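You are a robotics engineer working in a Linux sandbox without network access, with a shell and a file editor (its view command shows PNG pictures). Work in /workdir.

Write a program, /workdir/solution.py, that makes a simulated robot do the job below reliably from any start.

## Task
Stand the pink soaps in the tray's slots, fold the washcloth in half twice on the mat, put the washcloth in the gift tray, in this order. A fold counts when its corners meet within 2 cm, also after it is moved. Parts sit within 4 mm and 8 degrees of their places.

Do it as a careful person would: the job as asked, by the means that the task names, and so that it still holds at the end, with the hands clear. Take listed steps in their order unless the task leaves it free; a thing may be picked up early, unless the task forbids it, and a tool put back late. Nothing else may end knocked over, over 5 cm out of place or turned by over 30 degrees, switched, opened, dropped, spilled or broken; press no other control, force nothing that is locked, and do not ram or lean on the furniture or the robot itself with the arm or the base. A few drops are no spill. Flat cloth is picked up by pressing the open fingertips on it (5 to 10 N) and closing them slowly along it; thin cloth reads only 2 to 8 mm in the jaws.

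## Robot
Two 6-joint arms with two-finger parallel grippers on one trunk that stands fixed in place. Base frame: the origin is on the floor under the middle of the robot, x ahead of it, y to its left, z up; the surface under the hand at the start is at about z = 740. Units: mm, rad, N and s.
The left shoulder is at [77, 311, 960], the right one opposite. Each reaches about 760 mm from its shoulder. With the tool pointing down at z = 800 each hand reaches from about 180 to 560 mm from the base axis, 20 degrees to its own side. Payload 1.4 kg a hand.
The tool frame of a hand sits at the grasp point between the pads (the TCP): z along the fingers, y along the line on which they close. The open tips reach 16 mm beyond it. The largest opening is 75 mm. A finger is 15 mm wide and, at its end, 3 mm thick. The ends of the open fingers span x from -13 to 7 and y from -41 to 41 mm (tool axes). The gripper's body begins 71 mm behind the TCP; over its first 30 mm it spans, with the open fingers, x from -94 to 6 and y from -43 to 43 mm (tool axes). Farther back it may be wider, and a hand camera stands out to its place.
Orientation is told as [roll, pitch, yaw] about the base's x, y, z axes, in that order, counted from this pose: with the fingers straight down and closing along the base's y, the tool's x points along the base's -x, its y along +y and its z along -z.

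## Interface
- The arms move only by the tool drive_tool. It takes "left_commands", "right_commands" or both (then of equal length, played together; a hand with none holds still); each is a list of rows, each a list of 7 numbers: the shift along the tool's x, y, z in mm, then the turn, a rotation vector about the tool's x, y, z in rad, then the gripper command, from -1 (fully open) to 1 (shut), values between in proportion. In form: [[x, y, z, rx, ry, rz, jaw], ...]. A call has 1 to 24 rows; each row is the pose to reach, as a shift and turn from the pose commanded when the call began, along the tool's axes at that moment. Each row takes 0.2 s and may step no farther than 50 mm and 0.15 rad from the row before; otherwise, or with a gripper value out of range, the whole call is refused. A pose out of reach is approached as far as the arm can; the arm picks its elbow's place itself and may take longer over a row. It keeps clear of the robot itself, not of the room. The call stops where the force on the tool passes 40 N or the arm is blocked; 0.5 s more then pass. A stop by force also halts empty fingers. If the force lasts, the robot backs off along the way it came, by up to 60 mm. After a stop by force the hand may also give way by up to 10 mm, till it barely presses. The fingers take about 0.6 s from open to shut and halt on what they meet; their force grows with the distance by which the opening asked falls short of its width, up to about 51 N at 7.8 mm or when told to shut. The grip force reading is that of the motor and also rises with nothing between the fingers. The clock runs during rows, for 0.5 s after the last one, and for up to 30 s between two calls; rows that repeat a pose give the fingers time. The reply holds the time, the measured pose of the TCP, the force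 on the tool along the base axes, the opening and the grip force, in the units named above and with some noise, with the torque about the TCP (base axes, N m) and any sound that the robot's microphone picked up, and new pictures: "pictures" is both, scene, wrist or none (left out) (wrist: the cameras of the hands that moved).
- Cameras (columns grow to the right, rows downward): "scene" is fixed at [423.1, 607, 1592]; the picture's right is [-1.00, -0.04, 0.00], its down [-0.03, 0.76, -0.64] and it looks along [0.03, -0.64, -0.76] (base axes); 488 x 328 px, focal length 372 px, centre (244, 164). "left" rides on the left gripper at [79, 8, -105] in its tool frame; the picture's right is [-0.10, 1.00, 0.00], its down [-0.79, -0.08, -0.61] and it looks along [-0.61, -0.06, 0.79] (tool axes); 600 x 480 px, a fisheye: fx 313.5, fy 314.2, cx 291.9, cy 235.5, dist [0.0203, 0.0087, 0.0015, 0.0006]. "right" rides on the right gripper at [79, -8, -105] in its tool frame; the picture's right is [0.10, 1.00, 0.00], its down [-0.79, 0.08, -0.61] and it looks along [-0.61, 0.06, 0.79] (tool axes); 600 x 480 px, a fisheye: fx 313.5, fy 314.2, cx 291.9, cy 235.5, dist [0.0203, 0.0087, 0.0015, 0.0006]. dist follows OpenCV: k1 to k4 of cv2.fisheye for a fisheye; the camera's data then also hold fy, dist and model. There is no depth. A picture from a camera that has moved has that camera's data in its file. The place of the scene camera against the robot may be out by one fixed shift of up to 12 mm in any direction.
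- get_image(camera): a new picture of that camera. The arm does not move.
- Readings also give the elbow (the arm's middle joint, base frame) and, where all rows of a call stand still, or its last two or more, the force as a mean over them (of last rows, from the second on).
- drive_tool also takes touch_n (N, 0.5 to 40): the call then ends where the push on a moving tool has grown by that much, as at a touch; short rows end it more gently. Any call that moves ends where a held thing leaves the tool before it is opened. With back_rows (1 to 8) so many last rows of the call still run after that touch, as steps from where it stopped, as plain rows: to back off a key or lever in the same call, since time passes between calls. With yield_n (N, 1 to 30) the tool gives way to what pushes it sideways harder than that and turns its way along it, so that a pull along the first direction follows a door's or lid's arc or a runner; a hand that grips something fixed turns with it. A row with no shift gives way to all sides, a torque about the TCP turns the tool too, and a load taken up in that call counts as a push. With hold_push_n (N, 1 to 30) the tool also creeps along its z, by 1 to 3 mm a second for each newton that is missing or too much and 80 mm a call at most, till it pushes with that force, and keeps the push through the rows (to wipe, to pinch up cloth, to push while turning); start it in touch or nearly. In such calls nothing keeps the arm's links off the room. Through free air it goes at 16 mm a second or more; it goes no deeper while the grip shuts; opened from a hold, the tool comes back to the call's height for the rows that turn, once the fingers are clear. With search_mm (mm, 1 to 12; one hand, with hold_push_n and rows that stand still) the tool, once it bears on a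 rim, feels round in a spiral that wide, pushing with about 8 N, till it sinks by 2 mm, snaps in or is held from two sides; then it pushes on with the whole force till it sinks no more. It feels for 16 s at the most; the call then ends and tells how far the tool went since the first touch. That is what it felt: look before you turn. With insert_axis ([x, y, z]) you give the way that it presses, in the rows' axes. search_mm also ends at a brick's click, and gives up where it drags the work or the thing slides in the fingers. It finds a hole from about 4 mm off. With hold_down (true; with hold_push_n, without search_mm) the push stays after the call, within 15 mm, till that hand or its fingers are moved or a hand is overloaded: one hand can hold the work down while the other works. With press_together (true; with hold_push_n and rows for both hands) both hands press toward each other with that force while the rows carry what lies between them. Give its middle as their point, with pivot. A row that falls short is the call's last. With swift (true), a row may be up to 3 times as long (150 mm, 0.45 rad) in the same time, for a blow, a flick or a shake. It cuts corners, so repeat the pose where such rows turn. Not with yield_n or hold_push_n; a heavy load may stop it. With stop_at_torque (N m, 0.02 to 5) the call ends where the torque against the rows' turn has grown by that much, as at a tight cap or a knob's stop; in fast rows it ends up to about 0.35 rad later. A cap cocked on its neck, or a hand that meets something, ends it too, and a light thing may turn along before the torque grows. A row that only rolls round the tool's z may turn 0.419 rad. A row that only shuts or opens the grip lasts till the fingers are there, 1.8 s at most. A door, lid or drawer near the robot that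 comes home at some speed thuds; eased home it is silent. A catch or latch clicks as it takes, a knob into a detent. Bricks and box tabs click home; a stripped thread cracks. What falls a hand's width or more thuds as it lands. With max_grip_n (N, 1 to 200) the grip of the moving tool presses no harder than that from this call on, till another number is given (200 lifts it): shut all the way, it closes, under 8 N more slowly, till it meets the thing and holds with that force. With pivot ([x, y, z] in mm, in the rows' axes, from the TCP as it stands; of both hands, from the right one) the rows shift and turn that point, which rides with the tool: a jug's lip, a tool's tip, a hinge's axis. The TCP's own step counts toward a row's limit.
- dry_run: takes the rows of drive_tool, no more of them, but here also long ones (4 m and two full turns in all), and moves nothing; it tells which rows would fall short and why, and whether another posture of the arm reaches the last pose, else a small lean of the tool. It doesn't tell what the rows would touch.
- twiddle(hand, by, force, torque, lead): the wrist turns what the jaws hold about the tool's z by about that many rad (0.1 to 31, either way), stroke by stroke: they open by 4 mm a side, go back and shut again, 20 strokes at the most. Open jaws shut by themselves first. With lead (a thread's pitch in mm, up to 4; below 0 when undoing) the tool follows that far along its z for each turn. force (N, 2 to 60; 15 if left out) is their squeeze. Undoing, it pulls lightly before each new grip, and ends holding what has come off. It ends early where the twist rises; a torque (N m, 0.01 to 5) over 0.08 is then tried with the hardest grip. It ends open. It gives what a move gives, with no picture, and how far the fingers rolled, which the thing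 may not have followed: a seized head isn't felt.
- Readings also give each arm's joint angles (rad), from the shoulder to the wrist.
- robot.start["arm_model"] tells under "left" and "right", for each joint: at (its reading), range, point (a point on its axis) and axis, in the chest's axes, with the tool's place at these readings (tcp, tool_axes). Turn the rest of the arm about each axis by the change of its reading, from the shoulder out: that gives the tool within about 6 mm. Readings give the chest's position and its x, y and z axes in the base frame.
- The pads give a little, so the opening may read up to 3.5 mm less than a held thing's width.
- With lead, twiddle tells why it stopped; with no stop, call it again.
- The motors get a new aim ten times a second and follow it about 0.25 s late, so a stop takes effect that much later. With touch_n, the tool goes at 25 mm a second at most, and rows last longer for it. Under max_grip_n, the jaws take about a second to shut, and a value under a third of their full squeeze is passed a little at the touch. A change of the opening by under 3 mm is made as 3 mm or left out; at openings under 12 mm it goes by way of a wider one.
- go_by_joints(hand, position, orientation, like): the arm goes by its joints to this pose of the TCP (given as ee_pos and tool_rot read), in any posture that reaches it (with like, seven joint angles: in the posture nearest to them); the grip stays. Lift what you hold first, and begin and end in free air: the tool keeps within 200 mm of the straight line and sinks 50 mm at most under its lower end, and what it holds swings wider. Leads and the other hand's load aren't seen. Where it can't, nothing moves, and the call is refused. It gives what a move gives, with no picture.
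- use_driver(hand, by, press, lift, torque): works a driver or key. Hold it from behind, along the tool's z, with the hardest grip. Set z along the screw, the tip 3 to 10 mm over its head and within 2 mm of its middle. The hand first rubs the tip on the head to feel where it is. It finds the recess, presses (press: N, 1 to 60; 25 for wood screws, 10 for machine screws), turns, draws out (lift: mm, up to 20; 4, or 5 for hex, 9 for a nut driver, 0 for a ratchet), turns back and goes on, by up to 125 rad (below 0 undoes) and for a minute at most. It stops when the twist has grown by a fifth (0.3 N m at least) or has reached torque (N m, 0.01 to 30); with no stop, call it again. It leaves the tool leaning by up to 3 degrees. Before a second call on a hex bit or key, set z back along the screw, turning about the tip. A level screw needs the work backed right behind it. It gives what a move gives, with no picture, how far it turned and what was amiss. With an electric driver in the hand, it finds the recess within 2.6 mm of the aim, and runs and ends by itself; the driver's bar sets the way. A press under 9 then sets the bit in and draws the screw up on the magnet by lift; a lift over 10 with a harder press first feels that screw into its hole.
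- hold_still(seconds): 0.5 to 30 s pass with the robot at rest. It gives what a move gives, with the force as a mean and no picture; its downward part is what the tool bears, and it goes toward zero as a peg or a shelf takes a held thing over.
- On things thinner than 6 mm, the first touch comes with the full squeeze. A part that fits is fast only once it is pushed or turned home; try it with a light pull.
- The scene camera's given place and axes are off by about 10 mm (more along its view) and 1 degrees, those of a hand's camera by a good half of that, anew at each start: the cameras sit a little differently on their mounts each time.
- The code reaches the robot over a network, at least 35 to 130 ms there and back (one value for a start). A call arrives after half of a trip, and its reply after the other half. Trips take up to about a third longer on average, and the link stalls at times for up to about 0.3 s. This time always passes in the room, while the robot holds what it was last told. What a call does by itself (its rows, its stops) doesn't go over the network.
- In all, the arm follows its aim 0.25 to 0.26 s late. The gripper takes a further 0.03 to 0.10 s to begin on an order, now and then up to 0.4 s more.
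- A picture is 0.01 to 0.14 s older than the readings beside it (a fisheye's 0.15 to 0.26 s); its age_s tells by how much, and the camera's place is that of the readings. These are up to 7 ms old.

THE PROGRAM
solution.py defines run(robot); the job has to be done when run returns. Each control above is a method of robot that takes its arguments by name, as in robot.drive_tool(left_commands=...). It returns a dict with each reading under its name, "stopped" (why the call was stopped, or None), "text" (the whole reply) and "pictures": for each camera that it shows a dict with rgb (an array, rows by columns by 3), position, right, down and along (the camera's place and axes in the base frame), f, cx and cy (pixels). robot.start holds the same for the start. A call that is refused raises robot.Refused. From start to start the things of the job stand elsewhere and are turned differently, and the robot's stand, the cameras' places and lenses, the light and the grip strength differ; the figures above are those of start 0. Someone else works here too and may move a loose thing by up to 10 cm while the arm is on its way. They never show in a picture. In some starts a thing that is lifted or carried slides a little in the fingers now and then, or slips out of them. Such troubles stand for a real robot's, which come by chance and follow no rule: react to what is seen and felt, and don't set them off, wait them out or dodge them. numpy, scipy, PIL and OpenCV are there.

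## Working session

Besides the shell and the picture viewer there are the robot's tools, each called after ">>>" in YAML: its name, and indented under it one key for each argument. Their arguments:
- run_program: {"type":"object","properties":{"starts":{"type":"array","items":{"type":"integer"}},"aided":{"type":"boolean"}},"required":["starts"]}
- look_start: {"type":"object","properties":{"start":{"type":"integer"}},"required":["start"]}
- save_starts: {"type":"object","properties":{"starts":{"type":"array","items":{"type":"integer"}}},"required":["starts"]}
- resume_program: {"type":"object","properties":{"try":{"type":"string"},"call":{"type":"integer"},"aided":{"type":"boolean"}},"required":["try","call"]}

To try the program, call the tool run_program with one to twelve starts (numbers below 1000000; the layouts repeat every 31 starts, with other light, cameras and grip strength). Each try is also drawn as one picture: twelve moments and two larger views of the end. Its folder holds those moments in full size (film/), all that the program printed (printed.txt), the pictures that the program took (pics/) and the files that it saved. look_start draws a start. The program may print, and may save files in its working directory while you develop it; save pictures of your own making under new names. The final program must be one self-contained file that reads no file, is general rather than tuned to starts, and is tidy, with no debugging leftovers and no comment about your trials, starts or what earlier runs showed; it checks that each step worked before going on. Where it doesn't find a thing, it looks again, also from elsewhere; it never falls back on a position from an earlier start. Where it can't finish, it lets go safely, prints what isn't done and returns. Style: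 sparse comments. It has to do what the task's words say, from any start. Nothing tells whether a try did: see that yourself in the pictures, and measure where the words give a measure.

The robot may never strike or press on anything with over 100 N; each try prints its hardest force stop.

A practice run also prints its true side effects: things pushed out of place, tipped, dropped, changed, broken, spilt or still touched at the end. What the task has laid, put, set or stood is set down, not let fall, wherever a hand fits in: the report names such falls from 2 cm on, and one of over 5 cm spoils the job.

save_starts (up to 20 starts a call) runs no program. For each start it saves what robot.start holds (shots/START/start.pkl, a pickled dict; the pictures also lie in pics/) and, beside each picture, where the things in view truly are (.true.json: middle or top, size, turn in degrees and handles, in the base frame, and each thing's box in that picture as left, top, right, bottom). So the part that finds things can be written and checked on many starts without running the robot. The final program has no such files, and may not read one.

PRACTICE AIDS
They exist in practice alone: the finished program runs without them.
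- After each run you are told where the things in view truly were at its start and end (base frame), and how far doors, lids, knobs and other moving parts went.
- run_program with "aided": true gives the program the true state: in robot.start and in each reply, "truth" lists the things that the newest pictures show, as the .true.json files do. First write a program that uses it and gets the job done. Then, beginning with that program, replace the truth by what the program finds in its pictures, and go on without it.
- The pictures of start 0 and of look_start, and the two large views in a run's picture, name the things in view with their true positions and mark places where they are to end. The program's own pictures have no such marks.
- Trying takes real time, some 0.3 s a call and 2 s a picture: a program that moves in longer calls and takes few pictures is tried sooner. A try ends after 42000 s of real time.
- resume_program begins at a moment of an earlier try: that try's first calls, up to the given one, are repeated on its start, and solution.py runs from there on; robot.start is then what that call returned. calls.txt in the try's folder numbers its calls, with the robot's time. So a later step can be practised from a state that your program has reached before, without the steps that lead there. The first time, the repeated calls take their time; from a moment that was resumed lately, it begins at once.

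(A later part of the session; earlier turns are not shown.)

```bash
cd /workdir && cat src/d_soaps.py
```

```text
# ---------------------------------------------------------------- planning the soaps' ways

HOVER = 60.0
SOAP_GRIP_N = 30
GRASP_KINDS = [(across, lean) for across in (0, 1) for lean in np.radians(np.arange(-50, 66, 5))]
STANDING_TWINS = rot_z(np.array([0, np.pi]))
LYING_TWINS = np.array([rot_y(a) @ twin for a in np.arange(4) * np.pi / 2 for twin in STANDING_TWINS])
NO_LOAD = np.zeros((0, 3))


def grasp_on_soap(across, lean):
    """The tool's pose in the soap's frame, with the fingers on its broad faces or across its width."""
    R = hand_turn(across * np.pi / 2, lean)
    return np.array([0, 0, 20.0]) - 9 * R[:, 2] * [1, 1, 0], R


def grasp_width(across):
    return 2 * SOAP_HALF[1 - across]


def slot_pose(tray, index):
    """Where a soap is when it stands in a slot."""
    return compose(tray, (np.array([SLOT_X, SLOT_YS[index], TRAY_FLOOR + SOAP_HALF[2]]), np.eye(3)))


def tray_box(tray):
    return Box(compose(tray, (UP * TRAY_HEIGHT / 2, np.eye(3))), [*TRAY_HALF, TRAY_HEIGHT / 2])


def grasp_costs(rig, arm, places, twins, grasp, width, things):
    """How awkward a grasp is at each twin of each place of a soap."""
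    p, R = np.array([place[0] for place in places]), np.array([place[1] for place in places])
    pose = compose((p[:, None], R[:, None] @ twins), grasp)
    low, high = (arm.joints(shifted(pose, z * UP)) for z in (0, HOVER))
    margin = np.minimum(joint_margin(low), joint_margin(high))
    costs, fine = np.full(margin.shape, np.inf), margin > 0.04
    if fine.any():
        centres, radii = arm.body(low[fine], width + 20, NO_LOAD)
        room = np.minimum(rig.room((centres + np.where(radii > 0, 0, 9)[:, None] * UP, radii), things),
                          rig.room(arm.body(high[fine], width + 20, NO_LOAD), things))
        cost = 0.6 * np.arccos(-grasp[1][2, 2]) ** 2 + 8 * np.maximum(0.3 - margin[fine], 0) + 0.4 * np.maximum(9 - room, 0)
        costs[fine] = np.where(room > 3, cost + width / 300, np.inf)
    return costs


def reach_costs(rig, trays):
    """How awkward the worst slot is to get at, for each of some poses of the tray."""
    slots = [slot_pose(tray, i) for tray in trays for i in range(len(SLOT_YS))]
    rims = [Box(tray_box(trays[0]).pose, [900, 900, TRAY_HEIGHT / 2])]
    costs = [grasp_costs(rig, arm, slots, STANDING_TWINS, grasp_on_soap(*kind), grasp_width(kind[0]), rims).min(1) for arm in rig.arms for kind in GRASP_KINDS]
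    return np.min(costs, axis=0).reshape(len(trays), -1).max(1)


def resting_places(mat, things):
    """Free, level places on the bench where a soap can be stood on its way."""
    places = []
    for x, y in itertools.product(np.arange(-130, 240, 35), np.arange(-400, 300, 35)):
        centre, edge = to_world(mat, [x, y, 0]), max(abs(x), abs(y)) - MAT_HALF
        if abs(edge) > 32 and all(thing.gap(at_height(centre, 750)) > 52 for thing in things):
            centre[2] = (MAT_Z if edge < 0 else TABLE_Z) + SOAP_HALF[2]
            places += [(centre, rot_z(yaw)) for yaw in np.arange(6) * np.pi / 6]
    return places


class Ways:
    """The easiest ways into one slot, straight or by standing a soap down and taking it anew."""

    def __init__(self, rig, slot, things):
        self.rig, self.things = rig, things
        self.places = [slot] + resting_places(rig.mat, things)
        self.grasps = [(arm, grasp_on_soap(*kind), grasp_width(kind[0])) for arm in rig.arms for kind in GRASP_KINDS]
        costs = np.array([grasp_costs(rig, arm, self.places, STANDING_TWINS, *rest, things).min(1) for arm, *rest in self.grasps])
        self.from_place = np.r_[0.0, np.full(len(self.places) - 1, np.inf)]
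        for _ in range(3):
            self.from_place[1:] = 2.0 + (costs[:, 1:] + (costs + self.from_place).min(1)[:, None]).min(0)
        self.from_grasp = (costs + self.from_place).min(1)

    def pick(self, soap, things, blocked):
        """The whole cost, the arm, the twin of the soap's pose, the grasp on that and its width. Poses like the blocked ones cost more."""
        twins = STANDING_TWINS if abs(soap[1][2, 1]) < 0.7 else LYING_TWINS
        costs = np.array([grasp_costs(self.rig, arm, [soap], twins, *rest, things)[0] for arm, *rest in self.grasps])
        costs += self.from_grasp[:, None]
        turns = soap[1] @ twins @ np.array([grasp[1] for _, grasp, _ in self.grasps])[:, None]
        for p, R in blocked:
            costs += 3 * (norm(p - soap[0]) < 60) * ((turns * R).sum((-1, -2)) > 2.3)
        index, twin = np.unravel_index(costs.argmin(), costs.shape)
        arm, grasp, width = self.grasps[index]
        return costs.min(), arm, (soap[0], soap[1] @ twins[twin]), grasp, width

    def place(self, arm, grasp, width):
        """Where to stand a soap that is held so, and whether that is the slot; None if nowhere."""
        costs = grasp_costs(self.rig, arm, self.places, STANDING_TWINS, grasp, width, self.things) + np.minimum(self.from_place, 50)[:, None]
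        index, twin = np.unravel_index(costs.argmin(), costs.shape)
        centre, R = self.places[index]
        return ((centre, R @ STANDING_TWINS[twin]), index == 0) if np.isfinite(costs.min()) else None


# ---------------------------------------------------------------- the soaps

SLOT_DEPTH = TRAY_HEIGHT - TRAY_FLOOR
# A soap stands either on its slot's floor or, wedged, well over this height above it.
SEATED = 5.5
SLOT_SEARCH = [(0, 0), (0, 0), (2.5, 0), (-2.5, 0), (0, 2), (0, -2), (5, 0), (-5, 0), (2.5, 2), (-2.5, -2), (2.5, -2), (-2.5, 2)]


class Soaps:
    """Stands the soaps in the tray's slots."""

    def __init__(self, rig):
        self.rig = rig
        self.tray, self.filled, self.loose, self.heaps = None, [], [], []
        self.held = self.grasp = self.pattern = self.scene = None
        self.blocked = []

    def run(self):
        surprises = 0
        self.take_stock()
        while len(self.filled) < len(SLOT_YS):
            try:
                self.advance()
                if len(self.filled) == len(SLOT_YS):
                    self.inspect_tray()
            except Surprise as surprise:
                note('SURPRISE', surprise)  #dev
                surprises += 1
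                if surprises > 14:
                    raise Trouble(str(surprise))
                self.take_stock()

    def things(self, without=None):
        soaps = [slot_pose(self.tray, i) for i in self.filled] + [soap for soap in self.loose if soap is not without]
        return [tray_box(self.tray)] + self.heaps + [Box(soap, SOAP_HALF) for soap in soaps]

    def inspect_tray(self):
        """Find the tray and which of its slots are filled; gives the views taken."""
        rig = self.rig
        rig.park(*rig.arms)
        self.scene = rig.scene_view()
        views = [self.scene]
        first = find_tray(views, self.tray, self.filled)
        spots = [pose[0] for pose in (first and first.pose, self.tray) if pose]
        for spot in spots + [to_world(rig.mat, [x, -290, 0]) for x in (0, 150, -100)]:
            close = rig.look(rig.right, at_height(spot, 765), 320, 3, 140)
            views += close
            fit = find_tray(close, self.tray, self.filled) if close else None
            keep_views('tray', views, fit and fit.pose)  #dev
            if fit:
                snap_fit('tray', fit, 260, 1)  #dev
                self.tray = fit.pose
                covered = [i for i in range(len(SLOT_YS)) if self.slot_is_covered(close, i)]
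                self.filled = [i for i in covered if i in self.filled or self.rise(self.slanting_view(i), i) < SEATED]
                note('tray', show_pose(self.tray), fit.support, fit.in_sight, self.filled)  #dev
                rig.park(*rig.arms)
                return views
        raise Trouble("the tray was not found")

    def check_tray(self):
        """Inspect the tray if the scene camera shows wood in other places than it did."""
        views, points = (self.scene, self.rig.scene_view()), Grid(self.tray[0], 220, 4).points(TABLE_Z + TRAY_HEIGHT / 2)
        clear = np.all([view.look_up(view.open * view.lit * (1 - view.yellow()), points) > 0.9 for view in views], axis=0)
        before, now = (view.look_up(view.wood(), points) for view in views)
        changed = ndimage.binary_opening(clear & (np.abs(now - before) > 0.7), iterations=1)
        note('  tray?', changed.sum(), (clear & (before > 0.5)).sum())  #dev
        if changed.sum() > 150:
            self.inspect_tray()

    def refit_tray(self, view, filled):
        return Fit([view], functools.partial(tray_model, filled=filled), self.tray, [4, 4, 1.5, 0.005, 0.005, 0.02], (10, 6, 4, 3, 3))

    def confirm_tray(self, view):
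        """The tray's pose as a close view shows it."""
        fit = self.refit_tray(view, self.filled)
        note('tray seen', diff(fit.pose, self.tray), fit.support, fit.in_sight)  #dev
        if fit.support < max(25, 0.25 * fit.in_sight):
            raise Surprise("the tray is no longer where it was")
        return fit.pose

    def slanting_view(self, slot):
        rig, soap = self.rig, slot_pose(self.tray, slot)
        arm = rig.nearer_arm(soap[0])
        side = at_height(unit(arm_base(arm.side)[:2] - soap[0][:2]), 1)
        return rig.look_from(arm, soap[0], unit(side), Box(soap, SOAP_HALF + 15).corners(), 815)

    def rise(self, view, slot):
        """How far from its proper height the soap in a slot stands; the slot's depth if it doesn't show in it."""
        home = slot_pose(self.refit_tray(view, self.filled + [slot]).pose, slot)
        fits = [Fit([view], soap_top_model, shifted(home, z * UP), [1, 0.7, 8, 0.02, 0.03, 0.02], (10, 7, 4, 3, 3), home[1]) for z in (0, SLOT_DEPTH / 2, SLOT_DEPTH)]
        fit = max(fits, key=lambda fit: fit.support)
        keep_views('rise', [view], self.tray, self.filled, slot)  #dev
        note('  rise', slot, diff(fit.pose, home), [(round(f.pose[0][2] - home[0][2], 1), int(f.support), int(f.in_sight)) for f in fits])  #dev
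        return abs(fit.pose[0][2] - home[0][2]) if fit.support >= 22 else SLOT_DEPTH

    def slot_is_covered(self, views, index):
        soap = slot_pose(self.tray, index)
        points = to_world(soap, np.array(list(itertools.product((-20, 0, 20), (-7, 7), (8, 22)))))[None]
        cover = hull(views, [soap_mask(view, norm(view.pose[0] - soap[0])) for view in views], points, 0.5).mean()
        note('  slot cover', index, cover)  #dev
        return cover > 0.65

    def take_stock(self):
        rig = self.rig
        views = self.inspect_tray()
        wanted = len(SLOT_YS) - len(self.filled) - (self.held is not None)
        outlooks = [(rig.left, -80, 270), (rig.left, 90, 260), (rig.left, 0, 60), (rig.right, 120, -60), (rig.right, -80, -200), (rig.left, 0, 420)]
        for count, (arm, x, y) in enumerate(outlooks):
            rig.park(rig.other(arm))
            views += rig.look(arm, to_world(rig.mat, [x, y, 20]), 330, 2, 110)
            if count:
                self.loose = [soap for soap in find_soaps(views) if all(norm(soap[0] - slot_pose(self.tray, i)[0]) > 20 for i in self.filled)]
                if len(self.loose) >= wanted:
                    break
        keep_views('stock', views, self.tray, self.loose)  #dev
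        self.heaps = [find_heap(views, [view.yellow() for view in views], 785),
                      find_heap(views, [without_holes(view.green() * view.open) for view in views], 772)]
        note('heaps', [int(h.mask.sum() * 25) for h in self.heaps])  #dev

    def advance(self):
        """Bring one soap into a slot, or a step nearer to it."""
        rig = self.rig
        if not self.loose and self.held is None:
            raise Surprise("no more soaps were found")
        if self.held is None and reach_costs(rig, [self.tray])[0] > 1.5:
            self.draw_tray_nearer()
        empty = [i for i in range(len(SLOT_YS)) if i not in self.filled]
        for slot in sorted(empty, key=lambda i: -norm(slot_pose(self.tray, i)[0] - arm_base(-1))):
            ways = Ways(rig, slot_pose(self.tray, slot), self.things())
            if self.held is not None:
                break
            picks = [ways.pick(soap, self.things(soap), self.blocked) for soap in self.loose]
            best = int(np.argmin([pick[0] for pick in picks]))
            if np.isfinite(picks[best][0]):
                note('PICK slot', slot, picks[best][0], picks[best][1].name, show_pose(picks[best][2]), picks[best][4], np.degrees(np.arccos(-picks[best][3][1][2, 2])))  #dev
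                self.loose.pop(best)
                self.take(*picks[best][1:])
                ways.things = self.things()
                break
        else:
            raise Trouble("no soap can be brought to the slots that are still empty")
        arm, width, in_hand = self.held
        target = ways.place(arm, inverse(in_hand), width) or ways.place(arm, self.grasp, width)
        if target is None:
            raise Trouble("there is nowhere to stand the soap that is held")
        note('PLACE', show_pose(target[0]), target[1])  #dev
        if target[1]:
            self.insert(target[0], slot)
        else:
            self.stand_down(target[0])

    def draw_tray_nearer(self):
        """Draw the tray by a wall, as little as it takes for the hands to reach all its slots."""
        rig, steps = self.rig, np.arange(-75, 76, 15)
        frame = np.r_[self.tray[0][:2], heading(self.tray[1][:, 0]), 1]
        moves = np.array(list(itertools.product(steps, steps, np.radians([-20, -10, 0, 10, 20]), [0])))
        rims = placed(frame + moves, rim(TRAY_HALF, 30, 0)[0], TABLE_Z + 15)[..., :3]
        on_mat = np.maximum(MAT_HALF - np.abs(to_local(rig.mat, rims)[..., :2]).max(-1), 0).max(-1)
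        trays = [(at_height(goal, self.tray[0][2]), rot_z(goal[2])) for goal in frame + moves]
        costs = reach_costs(rig, trays) + (norm(moves[:, :2]) / 40) ** 2 + np.abs(moves[:, 2]) + on_mat / 100
        room = rig.room((rims, 0), self.heaps + [Box(soap, SOAP_HALF) for soap in self.loose], floor=0)
        best = np.argmin(np.where(room > 5, costs, np.inf))
        x, y = TRAY_HALF - TRAY_WALL / 2
        walls = [(-x, 0, 0, 0)] + [(BED_X, side * y, 0, np.pi / 2) for side in (-1, 1)]
        tasks = [Task(arm, WALL_GRIP, *placed([frame, frame + moves[best]], [wall], TABLE_Z + 15)) for arm in rig.arms for wall in walls]
        plan = best_plan(rig, tasks, [task.cost() for task in tasks], lambda task: [task], self.things()[1:])
        note('DRAW TRAY', moves[best], costs[best], plan and plan[2])  #dev
        if plan and moves[best].any():
            arm = plan[1].arm
            start, end = zip(*fingers_at(plan[2][arm]))
            rig.park(rig.other(arm))
            rig.swing({arm: arm.joints(shifted(start, HOVER * UP))}, {arm: WALL_GRIP.opening})
            self.confirm_tray(rig.view(arm))
            self.grip(arm, start, TRAY_WALL)
            rig.follow({arm: [end]}, 8)
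            rig.stay([arm], 4, {arm: WALL_GRIP.opening})
            self.withdraw(arm, end)
            self.tray = trays[best]
            self.take_stock()

    def take(self, arm, soap, grasp, width):
        rig = self.rig
        rig.park(rig.other(arm))
        rig.swing({arm: arm.joints(shifted(compose(soap, grasp), HOVER * UP))}, {arm: width + 20})
        view = rig.view(arm)
        fit = fit_resting_soap([view], soap, 4, (14, 9, 6, 4, 3, 3))
        keep_views('hover', [view], soap)  #dev
        if fit is None or norm(fit.pose[0] - soap[0]) > 12:
            raise Surprise("a soap is no longer where it was")
        note('hover', diff(fit.pose, soap), fit.support, fit.in_sight, fit.cover)  #dev
        soap = fit.pose
        pose = compose(soap, grasp)
        self.grip(arm, pose, width)
        close = rig.view(arm)
        keep_views('closed', [close], arm.pose, soap, grasp)  #dev
        guess = Pattern(view, soap).follow(close, compose(arm.pose, self.squared(compose(inverse(arm.pose), soap), grasp)), arm.pose[1], turns=False)
        fit = Fit([close.unmasked()], soap_model, guess, [0.7, 0.5, 0.7, 0.003, 0.004, 0.003], (4, 3, 3), arm.pose[1])
        note('in hand', diff(fit.pose, soap), fit.support)  #dev
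        self.grasp, self.pattern = grasp, Pattern(close, fit.pose)
        self.hold(arm, width, compose(inverse(arm.pose), fit.pose))
        self.withdraw(arm, pose)
        self.check_grip()

    def grip(self, arm, pose, width):
        rig = self.rig
        rig.settle({arm: shifted(pose, 32 * UP)}, 1.5)
        if not rig.follow({arm: [pose]}, 14) or arm.pose[0][2] > pose[0][2] + 9:
            self.blocked.append(pose)
            self.withdraw(arm, pose)
            raise Surprise("the fingers met something on their way down")
        rig.stay([arm], 6, {arm: [0] * 6}, max_grip_n=SOAP_GRIP_N)
        note('gripped', arm.width, diff(arm.pose, pose))  #dev
        if abs(arm.width - width + 1) > 4:
            rig.stay([arm], 3, {arm: min(arm.width + 20, FULL_OPENING)})
            self.withdraw(arm, pose)
            raise Surprise("the fingers missed what they were to take")

    @staticmethod
    def squared(in_hand, grasp):
        """A soap's pose in the hand once the fingers have centred it and turned it to their faces."""
        ideal = inverse(grasp)[1]
        return in_hand[0] * [1, 0, 1], rot_y(rotvec(in_hand[1] @ ideal.T)[1]) @ ideal

    def hold(self, arm, width, in_hand):
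        self.held, arm.load = (arm, width, in_hand), Box(in_hand, SOAP_HALF).corners()

    def withdraw(self, arm, pose):
        self.rig.follow({arm: [shifted(pose, HOVER * UP)]}, 18, pushes={arm: np.zeros(3)})

    def check_grip(self):
        arm, width, _ = self.held
        if abs(arm.width - width + 1) > 4:
            self.held, arm.load = None, NO_LOAD
            self.rig.stay([arm], 3, {arm: FULL_OPENING})
            raise Surprise("a soap slipped out of the fingers")

    def measure_held(self):
        """Look at the soap in the hand; gives the view."""
        self.check_grip()
        arm, width, in_hand = self.held
        view = self.rig.view(arm)
        keep_views('over', [view], arm.pose, in_hand, self.tray)  #dev
        self.hold(arm, width, compose(inverse(arm.pose), self.pattern.follow(view, compose(arm.pose, in_hand), arm.pose[1])))
        return view

    def hover_over(self, target):
        """Carry the soap over a place and look at both."""
        arm, _, in_hand = self.held
        self.rig.swing({arm: arm.joints(shifted(compose(target, inverse(in_hand)), HOVER * UP))})
        return self.measure_held()

    def let_go(self, pose):
        arm, width, _ = self.held
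        self.rig.stay([arm], 4, {arm: width + 14}, {arm: np.zeros(3)})
        self.held, arm.load = None, NO_LOAD
        self.withdraw(arm, pose)

    def stand_down(self, target):
        rig, arm = self.rig, self.held[0]
        view = self.hover_over(target)
        around = Grid(target[0], 30, 3).points(TABLE_Z + 2)
        if view.look_up((1 - view.plain()) * view.lit * view.open, around).mean() > 0.2:
            raise Surprise("something lies where a soap was to be stood")
        pose = compose(target, inverse(self.held[2]))
        rig.follow({arm: [shifted(pose, 10 * UP)]}, 18)
        rig.follow({arm: [pose]}, 6, pushes={arm: -2.5 * UP})
        soap = compose(arm.pose, self.held[2])
        note('stood', diff(soap, target))  #dev
        self.let_go(pose)
        self.loose.append((at_height(soap[0], target[0][2]), rot_z(heading(soap[1][:, 0]))))

    def stand_aside(self):
        """Stand a soap that is still held on a free place."""
        if self.held is not None:
            arm, width, in_hand = self.held
            places = resting_places(self.rig.mat, self.things())
            costs = grasp_costs(self.rig, arm, places, STANDING_TWINS, inverse(in_hand), width, self.things())
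            index, twin = np.unravel_index(costs.argmin(), costs.shape)
            if np.isfinite(costs.min()):
                self.stand_down((places[index][0], places[index][1] @ STANDING_TWINS[twin]))

    def insert(self, target, slot):
        rig, (arm, width, _) = self.rig, self.held
        for offset in SLOT_SEARCH:
            tray = self.confirm_tray(self.hover_over(target))
            place = compose(compose(tray, compose(inverse(self.tray), target)), (np.array([*offset, 0.0]), np.eye(3)))
            in_hand = self.held[2]
            pose = compose(place, inverse(in_hand))
            if not self.lower_into_slot(arm, pose):
                self.withdraw(arm, pose)
                continue
            self.check_grip()
            self.let_go(pose)
            rise = self.rise(rig.view(arm), slot)
            if rise >= SEATED:
                rise = min(rise, self.rise(self.slanting_view(slot), slot))
            if rise < SEATED:
                self.filled.append(slot)
                return
            note('SITS HIGH')  #dev
            pose = shifted(pose, rise * UP)
            rig.park(rig.other(arm))
            rig.swing({arm: arm.joints(shifted(pose, HOVER * UP))}, {arm: width + 20})
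            self.grip(arm, pose, width)
            self.hold(arm, width, in_hand)
            self.withdraw(arm, pose)
            break
        self.stand_aside()
        raise Surprise("a soap does not go into its slot")

    def lower_into_slot(self, arm, pose):
        """Whether the soap gets past the slot's rim and down to its floor."""
        rig = self.rig
        rig.settle({arm: shifted(pose, (SLOT_DEPTH + 5) * UP)}, 0.7, 4)
        entered = rig.follow({arm: [shifted(pose, (SLOT_DEPTH - 12) * UP)]}, 6) and arm.pose[0][2] < pose[0][2] + SLOT_DEPTH - 5.5
        note('entering', arm.pose[0] - pose[0], arm.force)  #dev
        if entered: entered = rig.follow({arm: [pose]}, 6, pushes={arm: -3 * UP}); note('seated', arm.pose[0] - pose[0], arm.force); return entered and arm.pose[0][2] < pose[0][2] + 5  #dev
        return entered and rig.follow({arm: [pose]}, 6, pushes={arm: -3 * UP}) and arm.pose[0][2] < pose[0][2] + 5
```

```bash
cd /workdir && cat src/f_cloth_plan.py src/h_main.py
```

```text
# ---------------------------------------------------------------- planning the hands' ways with the cloth

LEANS = np.radians(np.arange(-20, 61, 10))
# Cloth is set down this far short of its place, so that being dragged there draws it smooth.
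RUN_UP = 60.0
FIRST_FOLD_OFFSET = 5.5
SECOND_FOLD_LANDING = 102.0
# The inner layer creeps out in the second fold; set back by this much at the end that is carried, it does so at both ends alike.
END_LEDGE = 11.0
# A narrow ledge along the open side shows where the bottom layer ends.
SIDE_LEDGE = 2.0


class Grip:
    """A way of taking cloth. The fingers are set down `opening` apart within a `tolerance`, press with `force` and shut on `layers`.

    With a tilt, the outer finger stands lower, on the mat, and sweeps the cloth's end up to the inner one.
    The hand may take so many `turns` about the vertical, and `stiffness` is the cost of twisting what it holds.
    The stops head from the inner finger to the outer one.
    """

    def __init__(self, opening, force, tilt, layers, tolerance, release=45, bracing=0.0, turns=2, stiffness=8.0):
        self.opening, self.force, self.tilt, self.layers, self.tolerance = opening, force, tilt, layers, tolerance
        self.release, self.bracing = release, bracing
        self.turn, self.lean = np.array(list(itertools.product(np.arange(turns) * 2 * np.pi / turns, LEANS))).T
        twist, askew = np.abs(wrap(self.turn - self.turn[:, None])), np.abs(wrap(self.turn, np.pi))[:, None]
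        self.change = stiffness * (3 * twist ** 2 + (self.lean - self.lean[:, None]) ** 2) + 2 * askew ** 2
        self.change[(twist > 1.7) | (askew > 0.6)] = np.inf

    def postures(self, stops):
        """For each way of holding the hand, the stops as rows of x, y, z, yaw, lean and roll."""
        x, y, z, closing = np.moveaxis(stops, -1, 0)[..., None, :]
        turn, lean = self.turn[:, None], self.lean[:, None]
        return np.stack(np.broadcast_arrays(x, y, z, closing + turn - np.pi / 2, lean, -self.tilt * np.cos(turn)), -1)

    def opened(self, row, width):
        """The row from which the fingers, at that width, shut onto the given one."""
        if not self.tilt:
            return row
        return row + np.r_[direction(self.outward(row)) * (max(width, 8) / 2 - 4), np.sin(self.tilt) * max(width, 8) / 2, 0, 0, 0]

    @staticmethod
    def outward(row):
        return row[3] - np.sign(row[5]) * np.pi / 2

    def slide(self, arm, row):
        """How far the fingers are, sideways, from where they would shut onto a row."""
        return at_height(arm.tip - to_world(fingers_at(self.opened(row, arm.width)), FINGERTIP), 0)

    def snag(self, mat, stops):
        """From 0 to 1, how likely the outer finger is to run into the mat's edge."""
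        def inset(reach):
            points = stops[..., :3] + reach * np.concatenate([direction(stops[..., 3]), 0 * stops[..., :1]], -1)
            return MAT_HALF - np.abs(to_local(mat, points)[..., :2]).max(-1)

        return np.clip(np.minimum(18 - inset(self.opening - 4), 22 + inset(4)) / 15, 0, 1) ** 2


CORNER_GRIP = Grip(50, 7, 0.1, 1, 6, bracing=0.3, turns=12, stiffness=0.12)
EDGE_GRIP = Grip(45, 7, 0.0, 1, 1.0)
END_GRIP = Grip(62, 6, 0.14, 2, 8, release=40, bracing=0.45)
STACK_GRIP = Grip(75, 9, 0.2, 4, 8, release=75)
STROKE = Grip(30, 3, 0.0, 2, 20)
TOP_GRIP = Grip(54, 10, 0.0, 3, 8, turns=12, stiffness=0.12)
WALL_GRIP = Grip(30, 0, 0.0, 0, 2, stiffness=1000.0)


def fingers_at(rows):
    """The tool's poses with the lowest edge of the shut fingertips at these rows."""
    R = rot_z(rows[..., 3]) @ rot_x(rows[..., 5]) @ rot_y(-rows[..., 4]) @ TOOL_DOWN
    return rows[..., :3] - turned(R, FINGERTIP) + 7.5 * np.abs(R[..., 2:, 0]) * UP, R


def raised(row, by):
    return row + np.r_[by * UP, 0, 0, 0]


def in_between(rows, count=4):
    marks = np.linspace(0, len(rows) - 1, count * (len(rows) - 1) + 1)
    return np.array([np.interp(marks, np.arange(len(rows)), column) for column in rows.T]).T


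class Task:
    """What one hand is to do: take the cloth and lift it through some stops, then lead it through others."""

    def __init__(self, arm, grip, take, lead):
        self.arm, self.grip, self.start = arm, grip, take[..., 0, :]
        self.take, self.lead = grip.postures(take), grip.postures(lead)
        self.take_costs, self.lead_costs = self.strain(self.take), self.strain(self.lead)

    def strain(self, rows):
        margin = self.arm.margin(fingers_at(rows)).min(-1)
        return np.where(margin > 0.06, 0.5 * self.grip.lean ** 2 + 4 * np.maximum(0.35 - margin, 0), np.inf)

    def cost(self):
        return ((self.take_costs[..., :, None] + self.grip.change).min(-2) + self.lead_costs).min(-1)

    def routes(self, rig, things, count):
        """The easiest routes that are in reach and clear of things: cost, rows and joint angles."""
        arm, grip, found = self.arm, self.grip, []
        costs = self.take_costs[:, None] + grip.change + self.lead_costs
        for _ in range(12 * count):
            take, lead = np.unravel_index(costs.argmin(), costs.shape)
            if len(found) == count or costs[take, lead] > 6:
                break
            rows = np.vstack([self.take[take], self.lead[lead]])
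            bearing = np.unwrap(heading(rows[:, :2] - arm_base(arm.side)[:2]))
            rows[:, 3] = bearing + wrap(rows[:, 3] - bearing)
            start = grip.opened(rows[0], grip.opening)
            q = arm.joints(fingers_at(np.vstack([raised(start, 70), start, in_between(rows), raised(rows[-1], 70)])))
            fine = joint_margin(q) > 0.03
            if fine.all():
                centres, radii = arm.body(q, grip.opening)
                fine = rig.room((centres + np.where(radii > 0, 0, 18)[:, None] * UP, radii), things) > 4
                fine &= rig.room((centres, radii), things, floor=0) > 4
            if fine.all():
                found.append((costs[take, lead], rows, q))
                costs[np.ix_(grip.turn == grip.turn[take], grip.turn == grip.turn[lead])] += 0.3
            if not fine[:2].all():
                costs[take] = np.inf
            if not fine[-4:].all():
                costs[:, lead] = np.inf
            costs[take, lead] = np.inf
        return found


def joint_cost(tasks):
    """The cost of two hands' tasks, with what it costs where one hand is in the other arm's way."""
    cost = sum(task.cost() for task in tasks)
    for mine, other in (tasks, tasks[::-1]):
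        base = arm_base(other.arm.side)[:2]
        for rows in ("take", "lead"):
            hand, reach = (getattr(task, rows)[..., 0, :, :2] - base for task in (mine, other))
            along = np.clip((hand * reach).sum(-1) / (reach * reach).sum(-1), 0, 1)
            cost = cost + np.maximum(190 - norm(hand - along[..., None] * reach).min(-1), 0) / 40
    return cost


def plan_tasks(rig, tasks, things):
    """The easiest routes for one hand or for two at once: their cost and each arm's rows; None if there are none."""
    choices = [task.routes(rig, things, 1 if len(tasks) == 1 else 8) for task in tasks]
    for choice in sorted(itertools.product(*choices), key=lambda routes: sum(route[0] for route in routes)):
        joints = {task.arm: route[2] for task, route in zip(tasks, choice)}
        if rig.gap({**rig.rests, **joints}).min() > 30:
            return sum(route[0] for route in choice), {task.arm: route[1] for task, route in zip(tasks, choice)}
    return None


def cheapest(count, options, costs):
    order = np.argsort(costs)[:count]
    return options[order], costs[order]


def best_plan(rig, options, costs, tasks_for, things, tries=25):
    """Of the cheapest options, the first that the hands can carry out: its cost, itself and their rows; None if none."""
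    for index in np.argsort(costs)[:tries]:
        plan = plan_tasks(rig, tasks_for(options[index]), things) if np.isfinite(costs[index]) else None
        if plan:
            note('  plan', getattr(options[index], 'name', options[index]), 'cost', costs[index], plan[0], [(a.name, np.degrees(r[[0, -1], 3:5]).round().tolist()) for a, r in plan[1].items()])  #dev
            return costs[index], options[index], plan[1]
    return None


def corner_stops(corner, lift):
    place, inward, _ = corner
    return placed([*place[:2], inward, 1], [[30, 0, 0, np.pi], [30, 0, lift, np.pi]], place[2])


def spreading(arm, corner, flat, hand):
    """A corner's way while the cloth is hung up by two and laid out along the frame's x axis.

    The cloth turns over unless the frame is of the given hand.
    """
    way = [(-RUN_UP - 140, 116, 275), (-RUN_UP - 115, 116, 225), (-RUN_UP - 35, 116, 150), (20, 118, 75), (115, 122, 28), (115, 122, 12)]
    lead = placed(flat, [(x, arm.side * y, z, arm.side * np.pi / 4) for x, y, z in way])
    lead[..., 3] += np.pi * (np.asarray(flat)[..., 3:] != hand)
    return Task(arm, CORNER_GRIP, corner_stops(corner, 110), lead)


def dragging(arm, grip, corner, frame, lift):
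    """The way of a part of the cloth by which one hand draws the rest along the frame's x axis."""
    way = [(130 - lift, lift), (140 - 0.5 * lift, 0.5 * lift), (150, 14)]
    return Task(arm, grip, corner_stops(corner, min(lift, 110)), placed(frame, [(x, 0, z, 0) for x, z in way]))


def first_fold(arm, flat, half):
    """Lifted by the ends of its middle line, the cloth hangs doubled; it is laid along the frame's x axis."""
    x, y = -FIRST_FOLD_OFFSET, arm.side * (CLOTH_HALF - 18)
    take = placed(flat, [(x, y, 0, 0), (x, y, 150, 0)])
    way = [(-125, 150), (-110, 122), (-55, 85), (5, 46), (54, 12)]
    return Task(arm, EDGE_GRIP, take, placed(half, [(along, y, z, 0) for along, z in way]))


def second_fold(arm, half, farther=0.0):
    """The end on the frame's y axis is carried over in an arc onto the other."""
    arc = [(4 + 86 * np.cos(t), 86 * np.sin(t)) for t in np.radians([25, 55, 90, 125, 150])]
    stops = placed(half, [(-8, y, z, np.pi / 2) for y, z in [(CLOTH_HALF - 44, 0)] + arc + [(-SECOND_FOLD_LANDING - farther, 26)]])
    return Task(arm, END_GRIP, stops[..., :2, :], stops[..., 2:, :])


def into_tray(arm, quarter, bed, z):
    """The stack hangs from the end with its corners, which is on the frame's -y side, and is laid into the tray."""
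    take = placed(quarter, [(-28, y, height, -np.pi / 2) for y, height in ((-12, 0), (-6, 50), (14, 175))])
    lead = placed(bed, [(-25, y, height, -np.pi / 2) for y, height in ((65, 172), (55, 105), (25, 60), (-8, 25), (-8, 8))], z)
    return Task(arm, STACK_GRIP, take, lead)



# ---------------------------------------------------------------- the job

def run(robot):
    rig = Rig(robot)
    soaps = Soaps(rig)
    cloth = Washcloth(rig, soaps)
    try:
        Survey(rig).run()
        soaps.run()
        note('SOAPS DONE')  #dev
        cloth.run()
        note('CLOTH DONE', cloth_truth(rig))  #dev
        print("Done.")
    except (Trouble, robot.Refused) as trouble:
        note('TROUBLE', trouble)  #dev
        steps = ["standing the soaps in the slots", "folding the washcloth", "laying it in the tray"]
        print("Not done: %s (%s)." % (", ".join(steps[len(soaps.filled) == len(SLOT_YS):]), trouble))
    for step in (soaps.stand_aside, rig.draw_back, lambda: rig.park(*rig.arms)):
        with contextlib.suppress(Trouble, robot.Refused):
            step()
```

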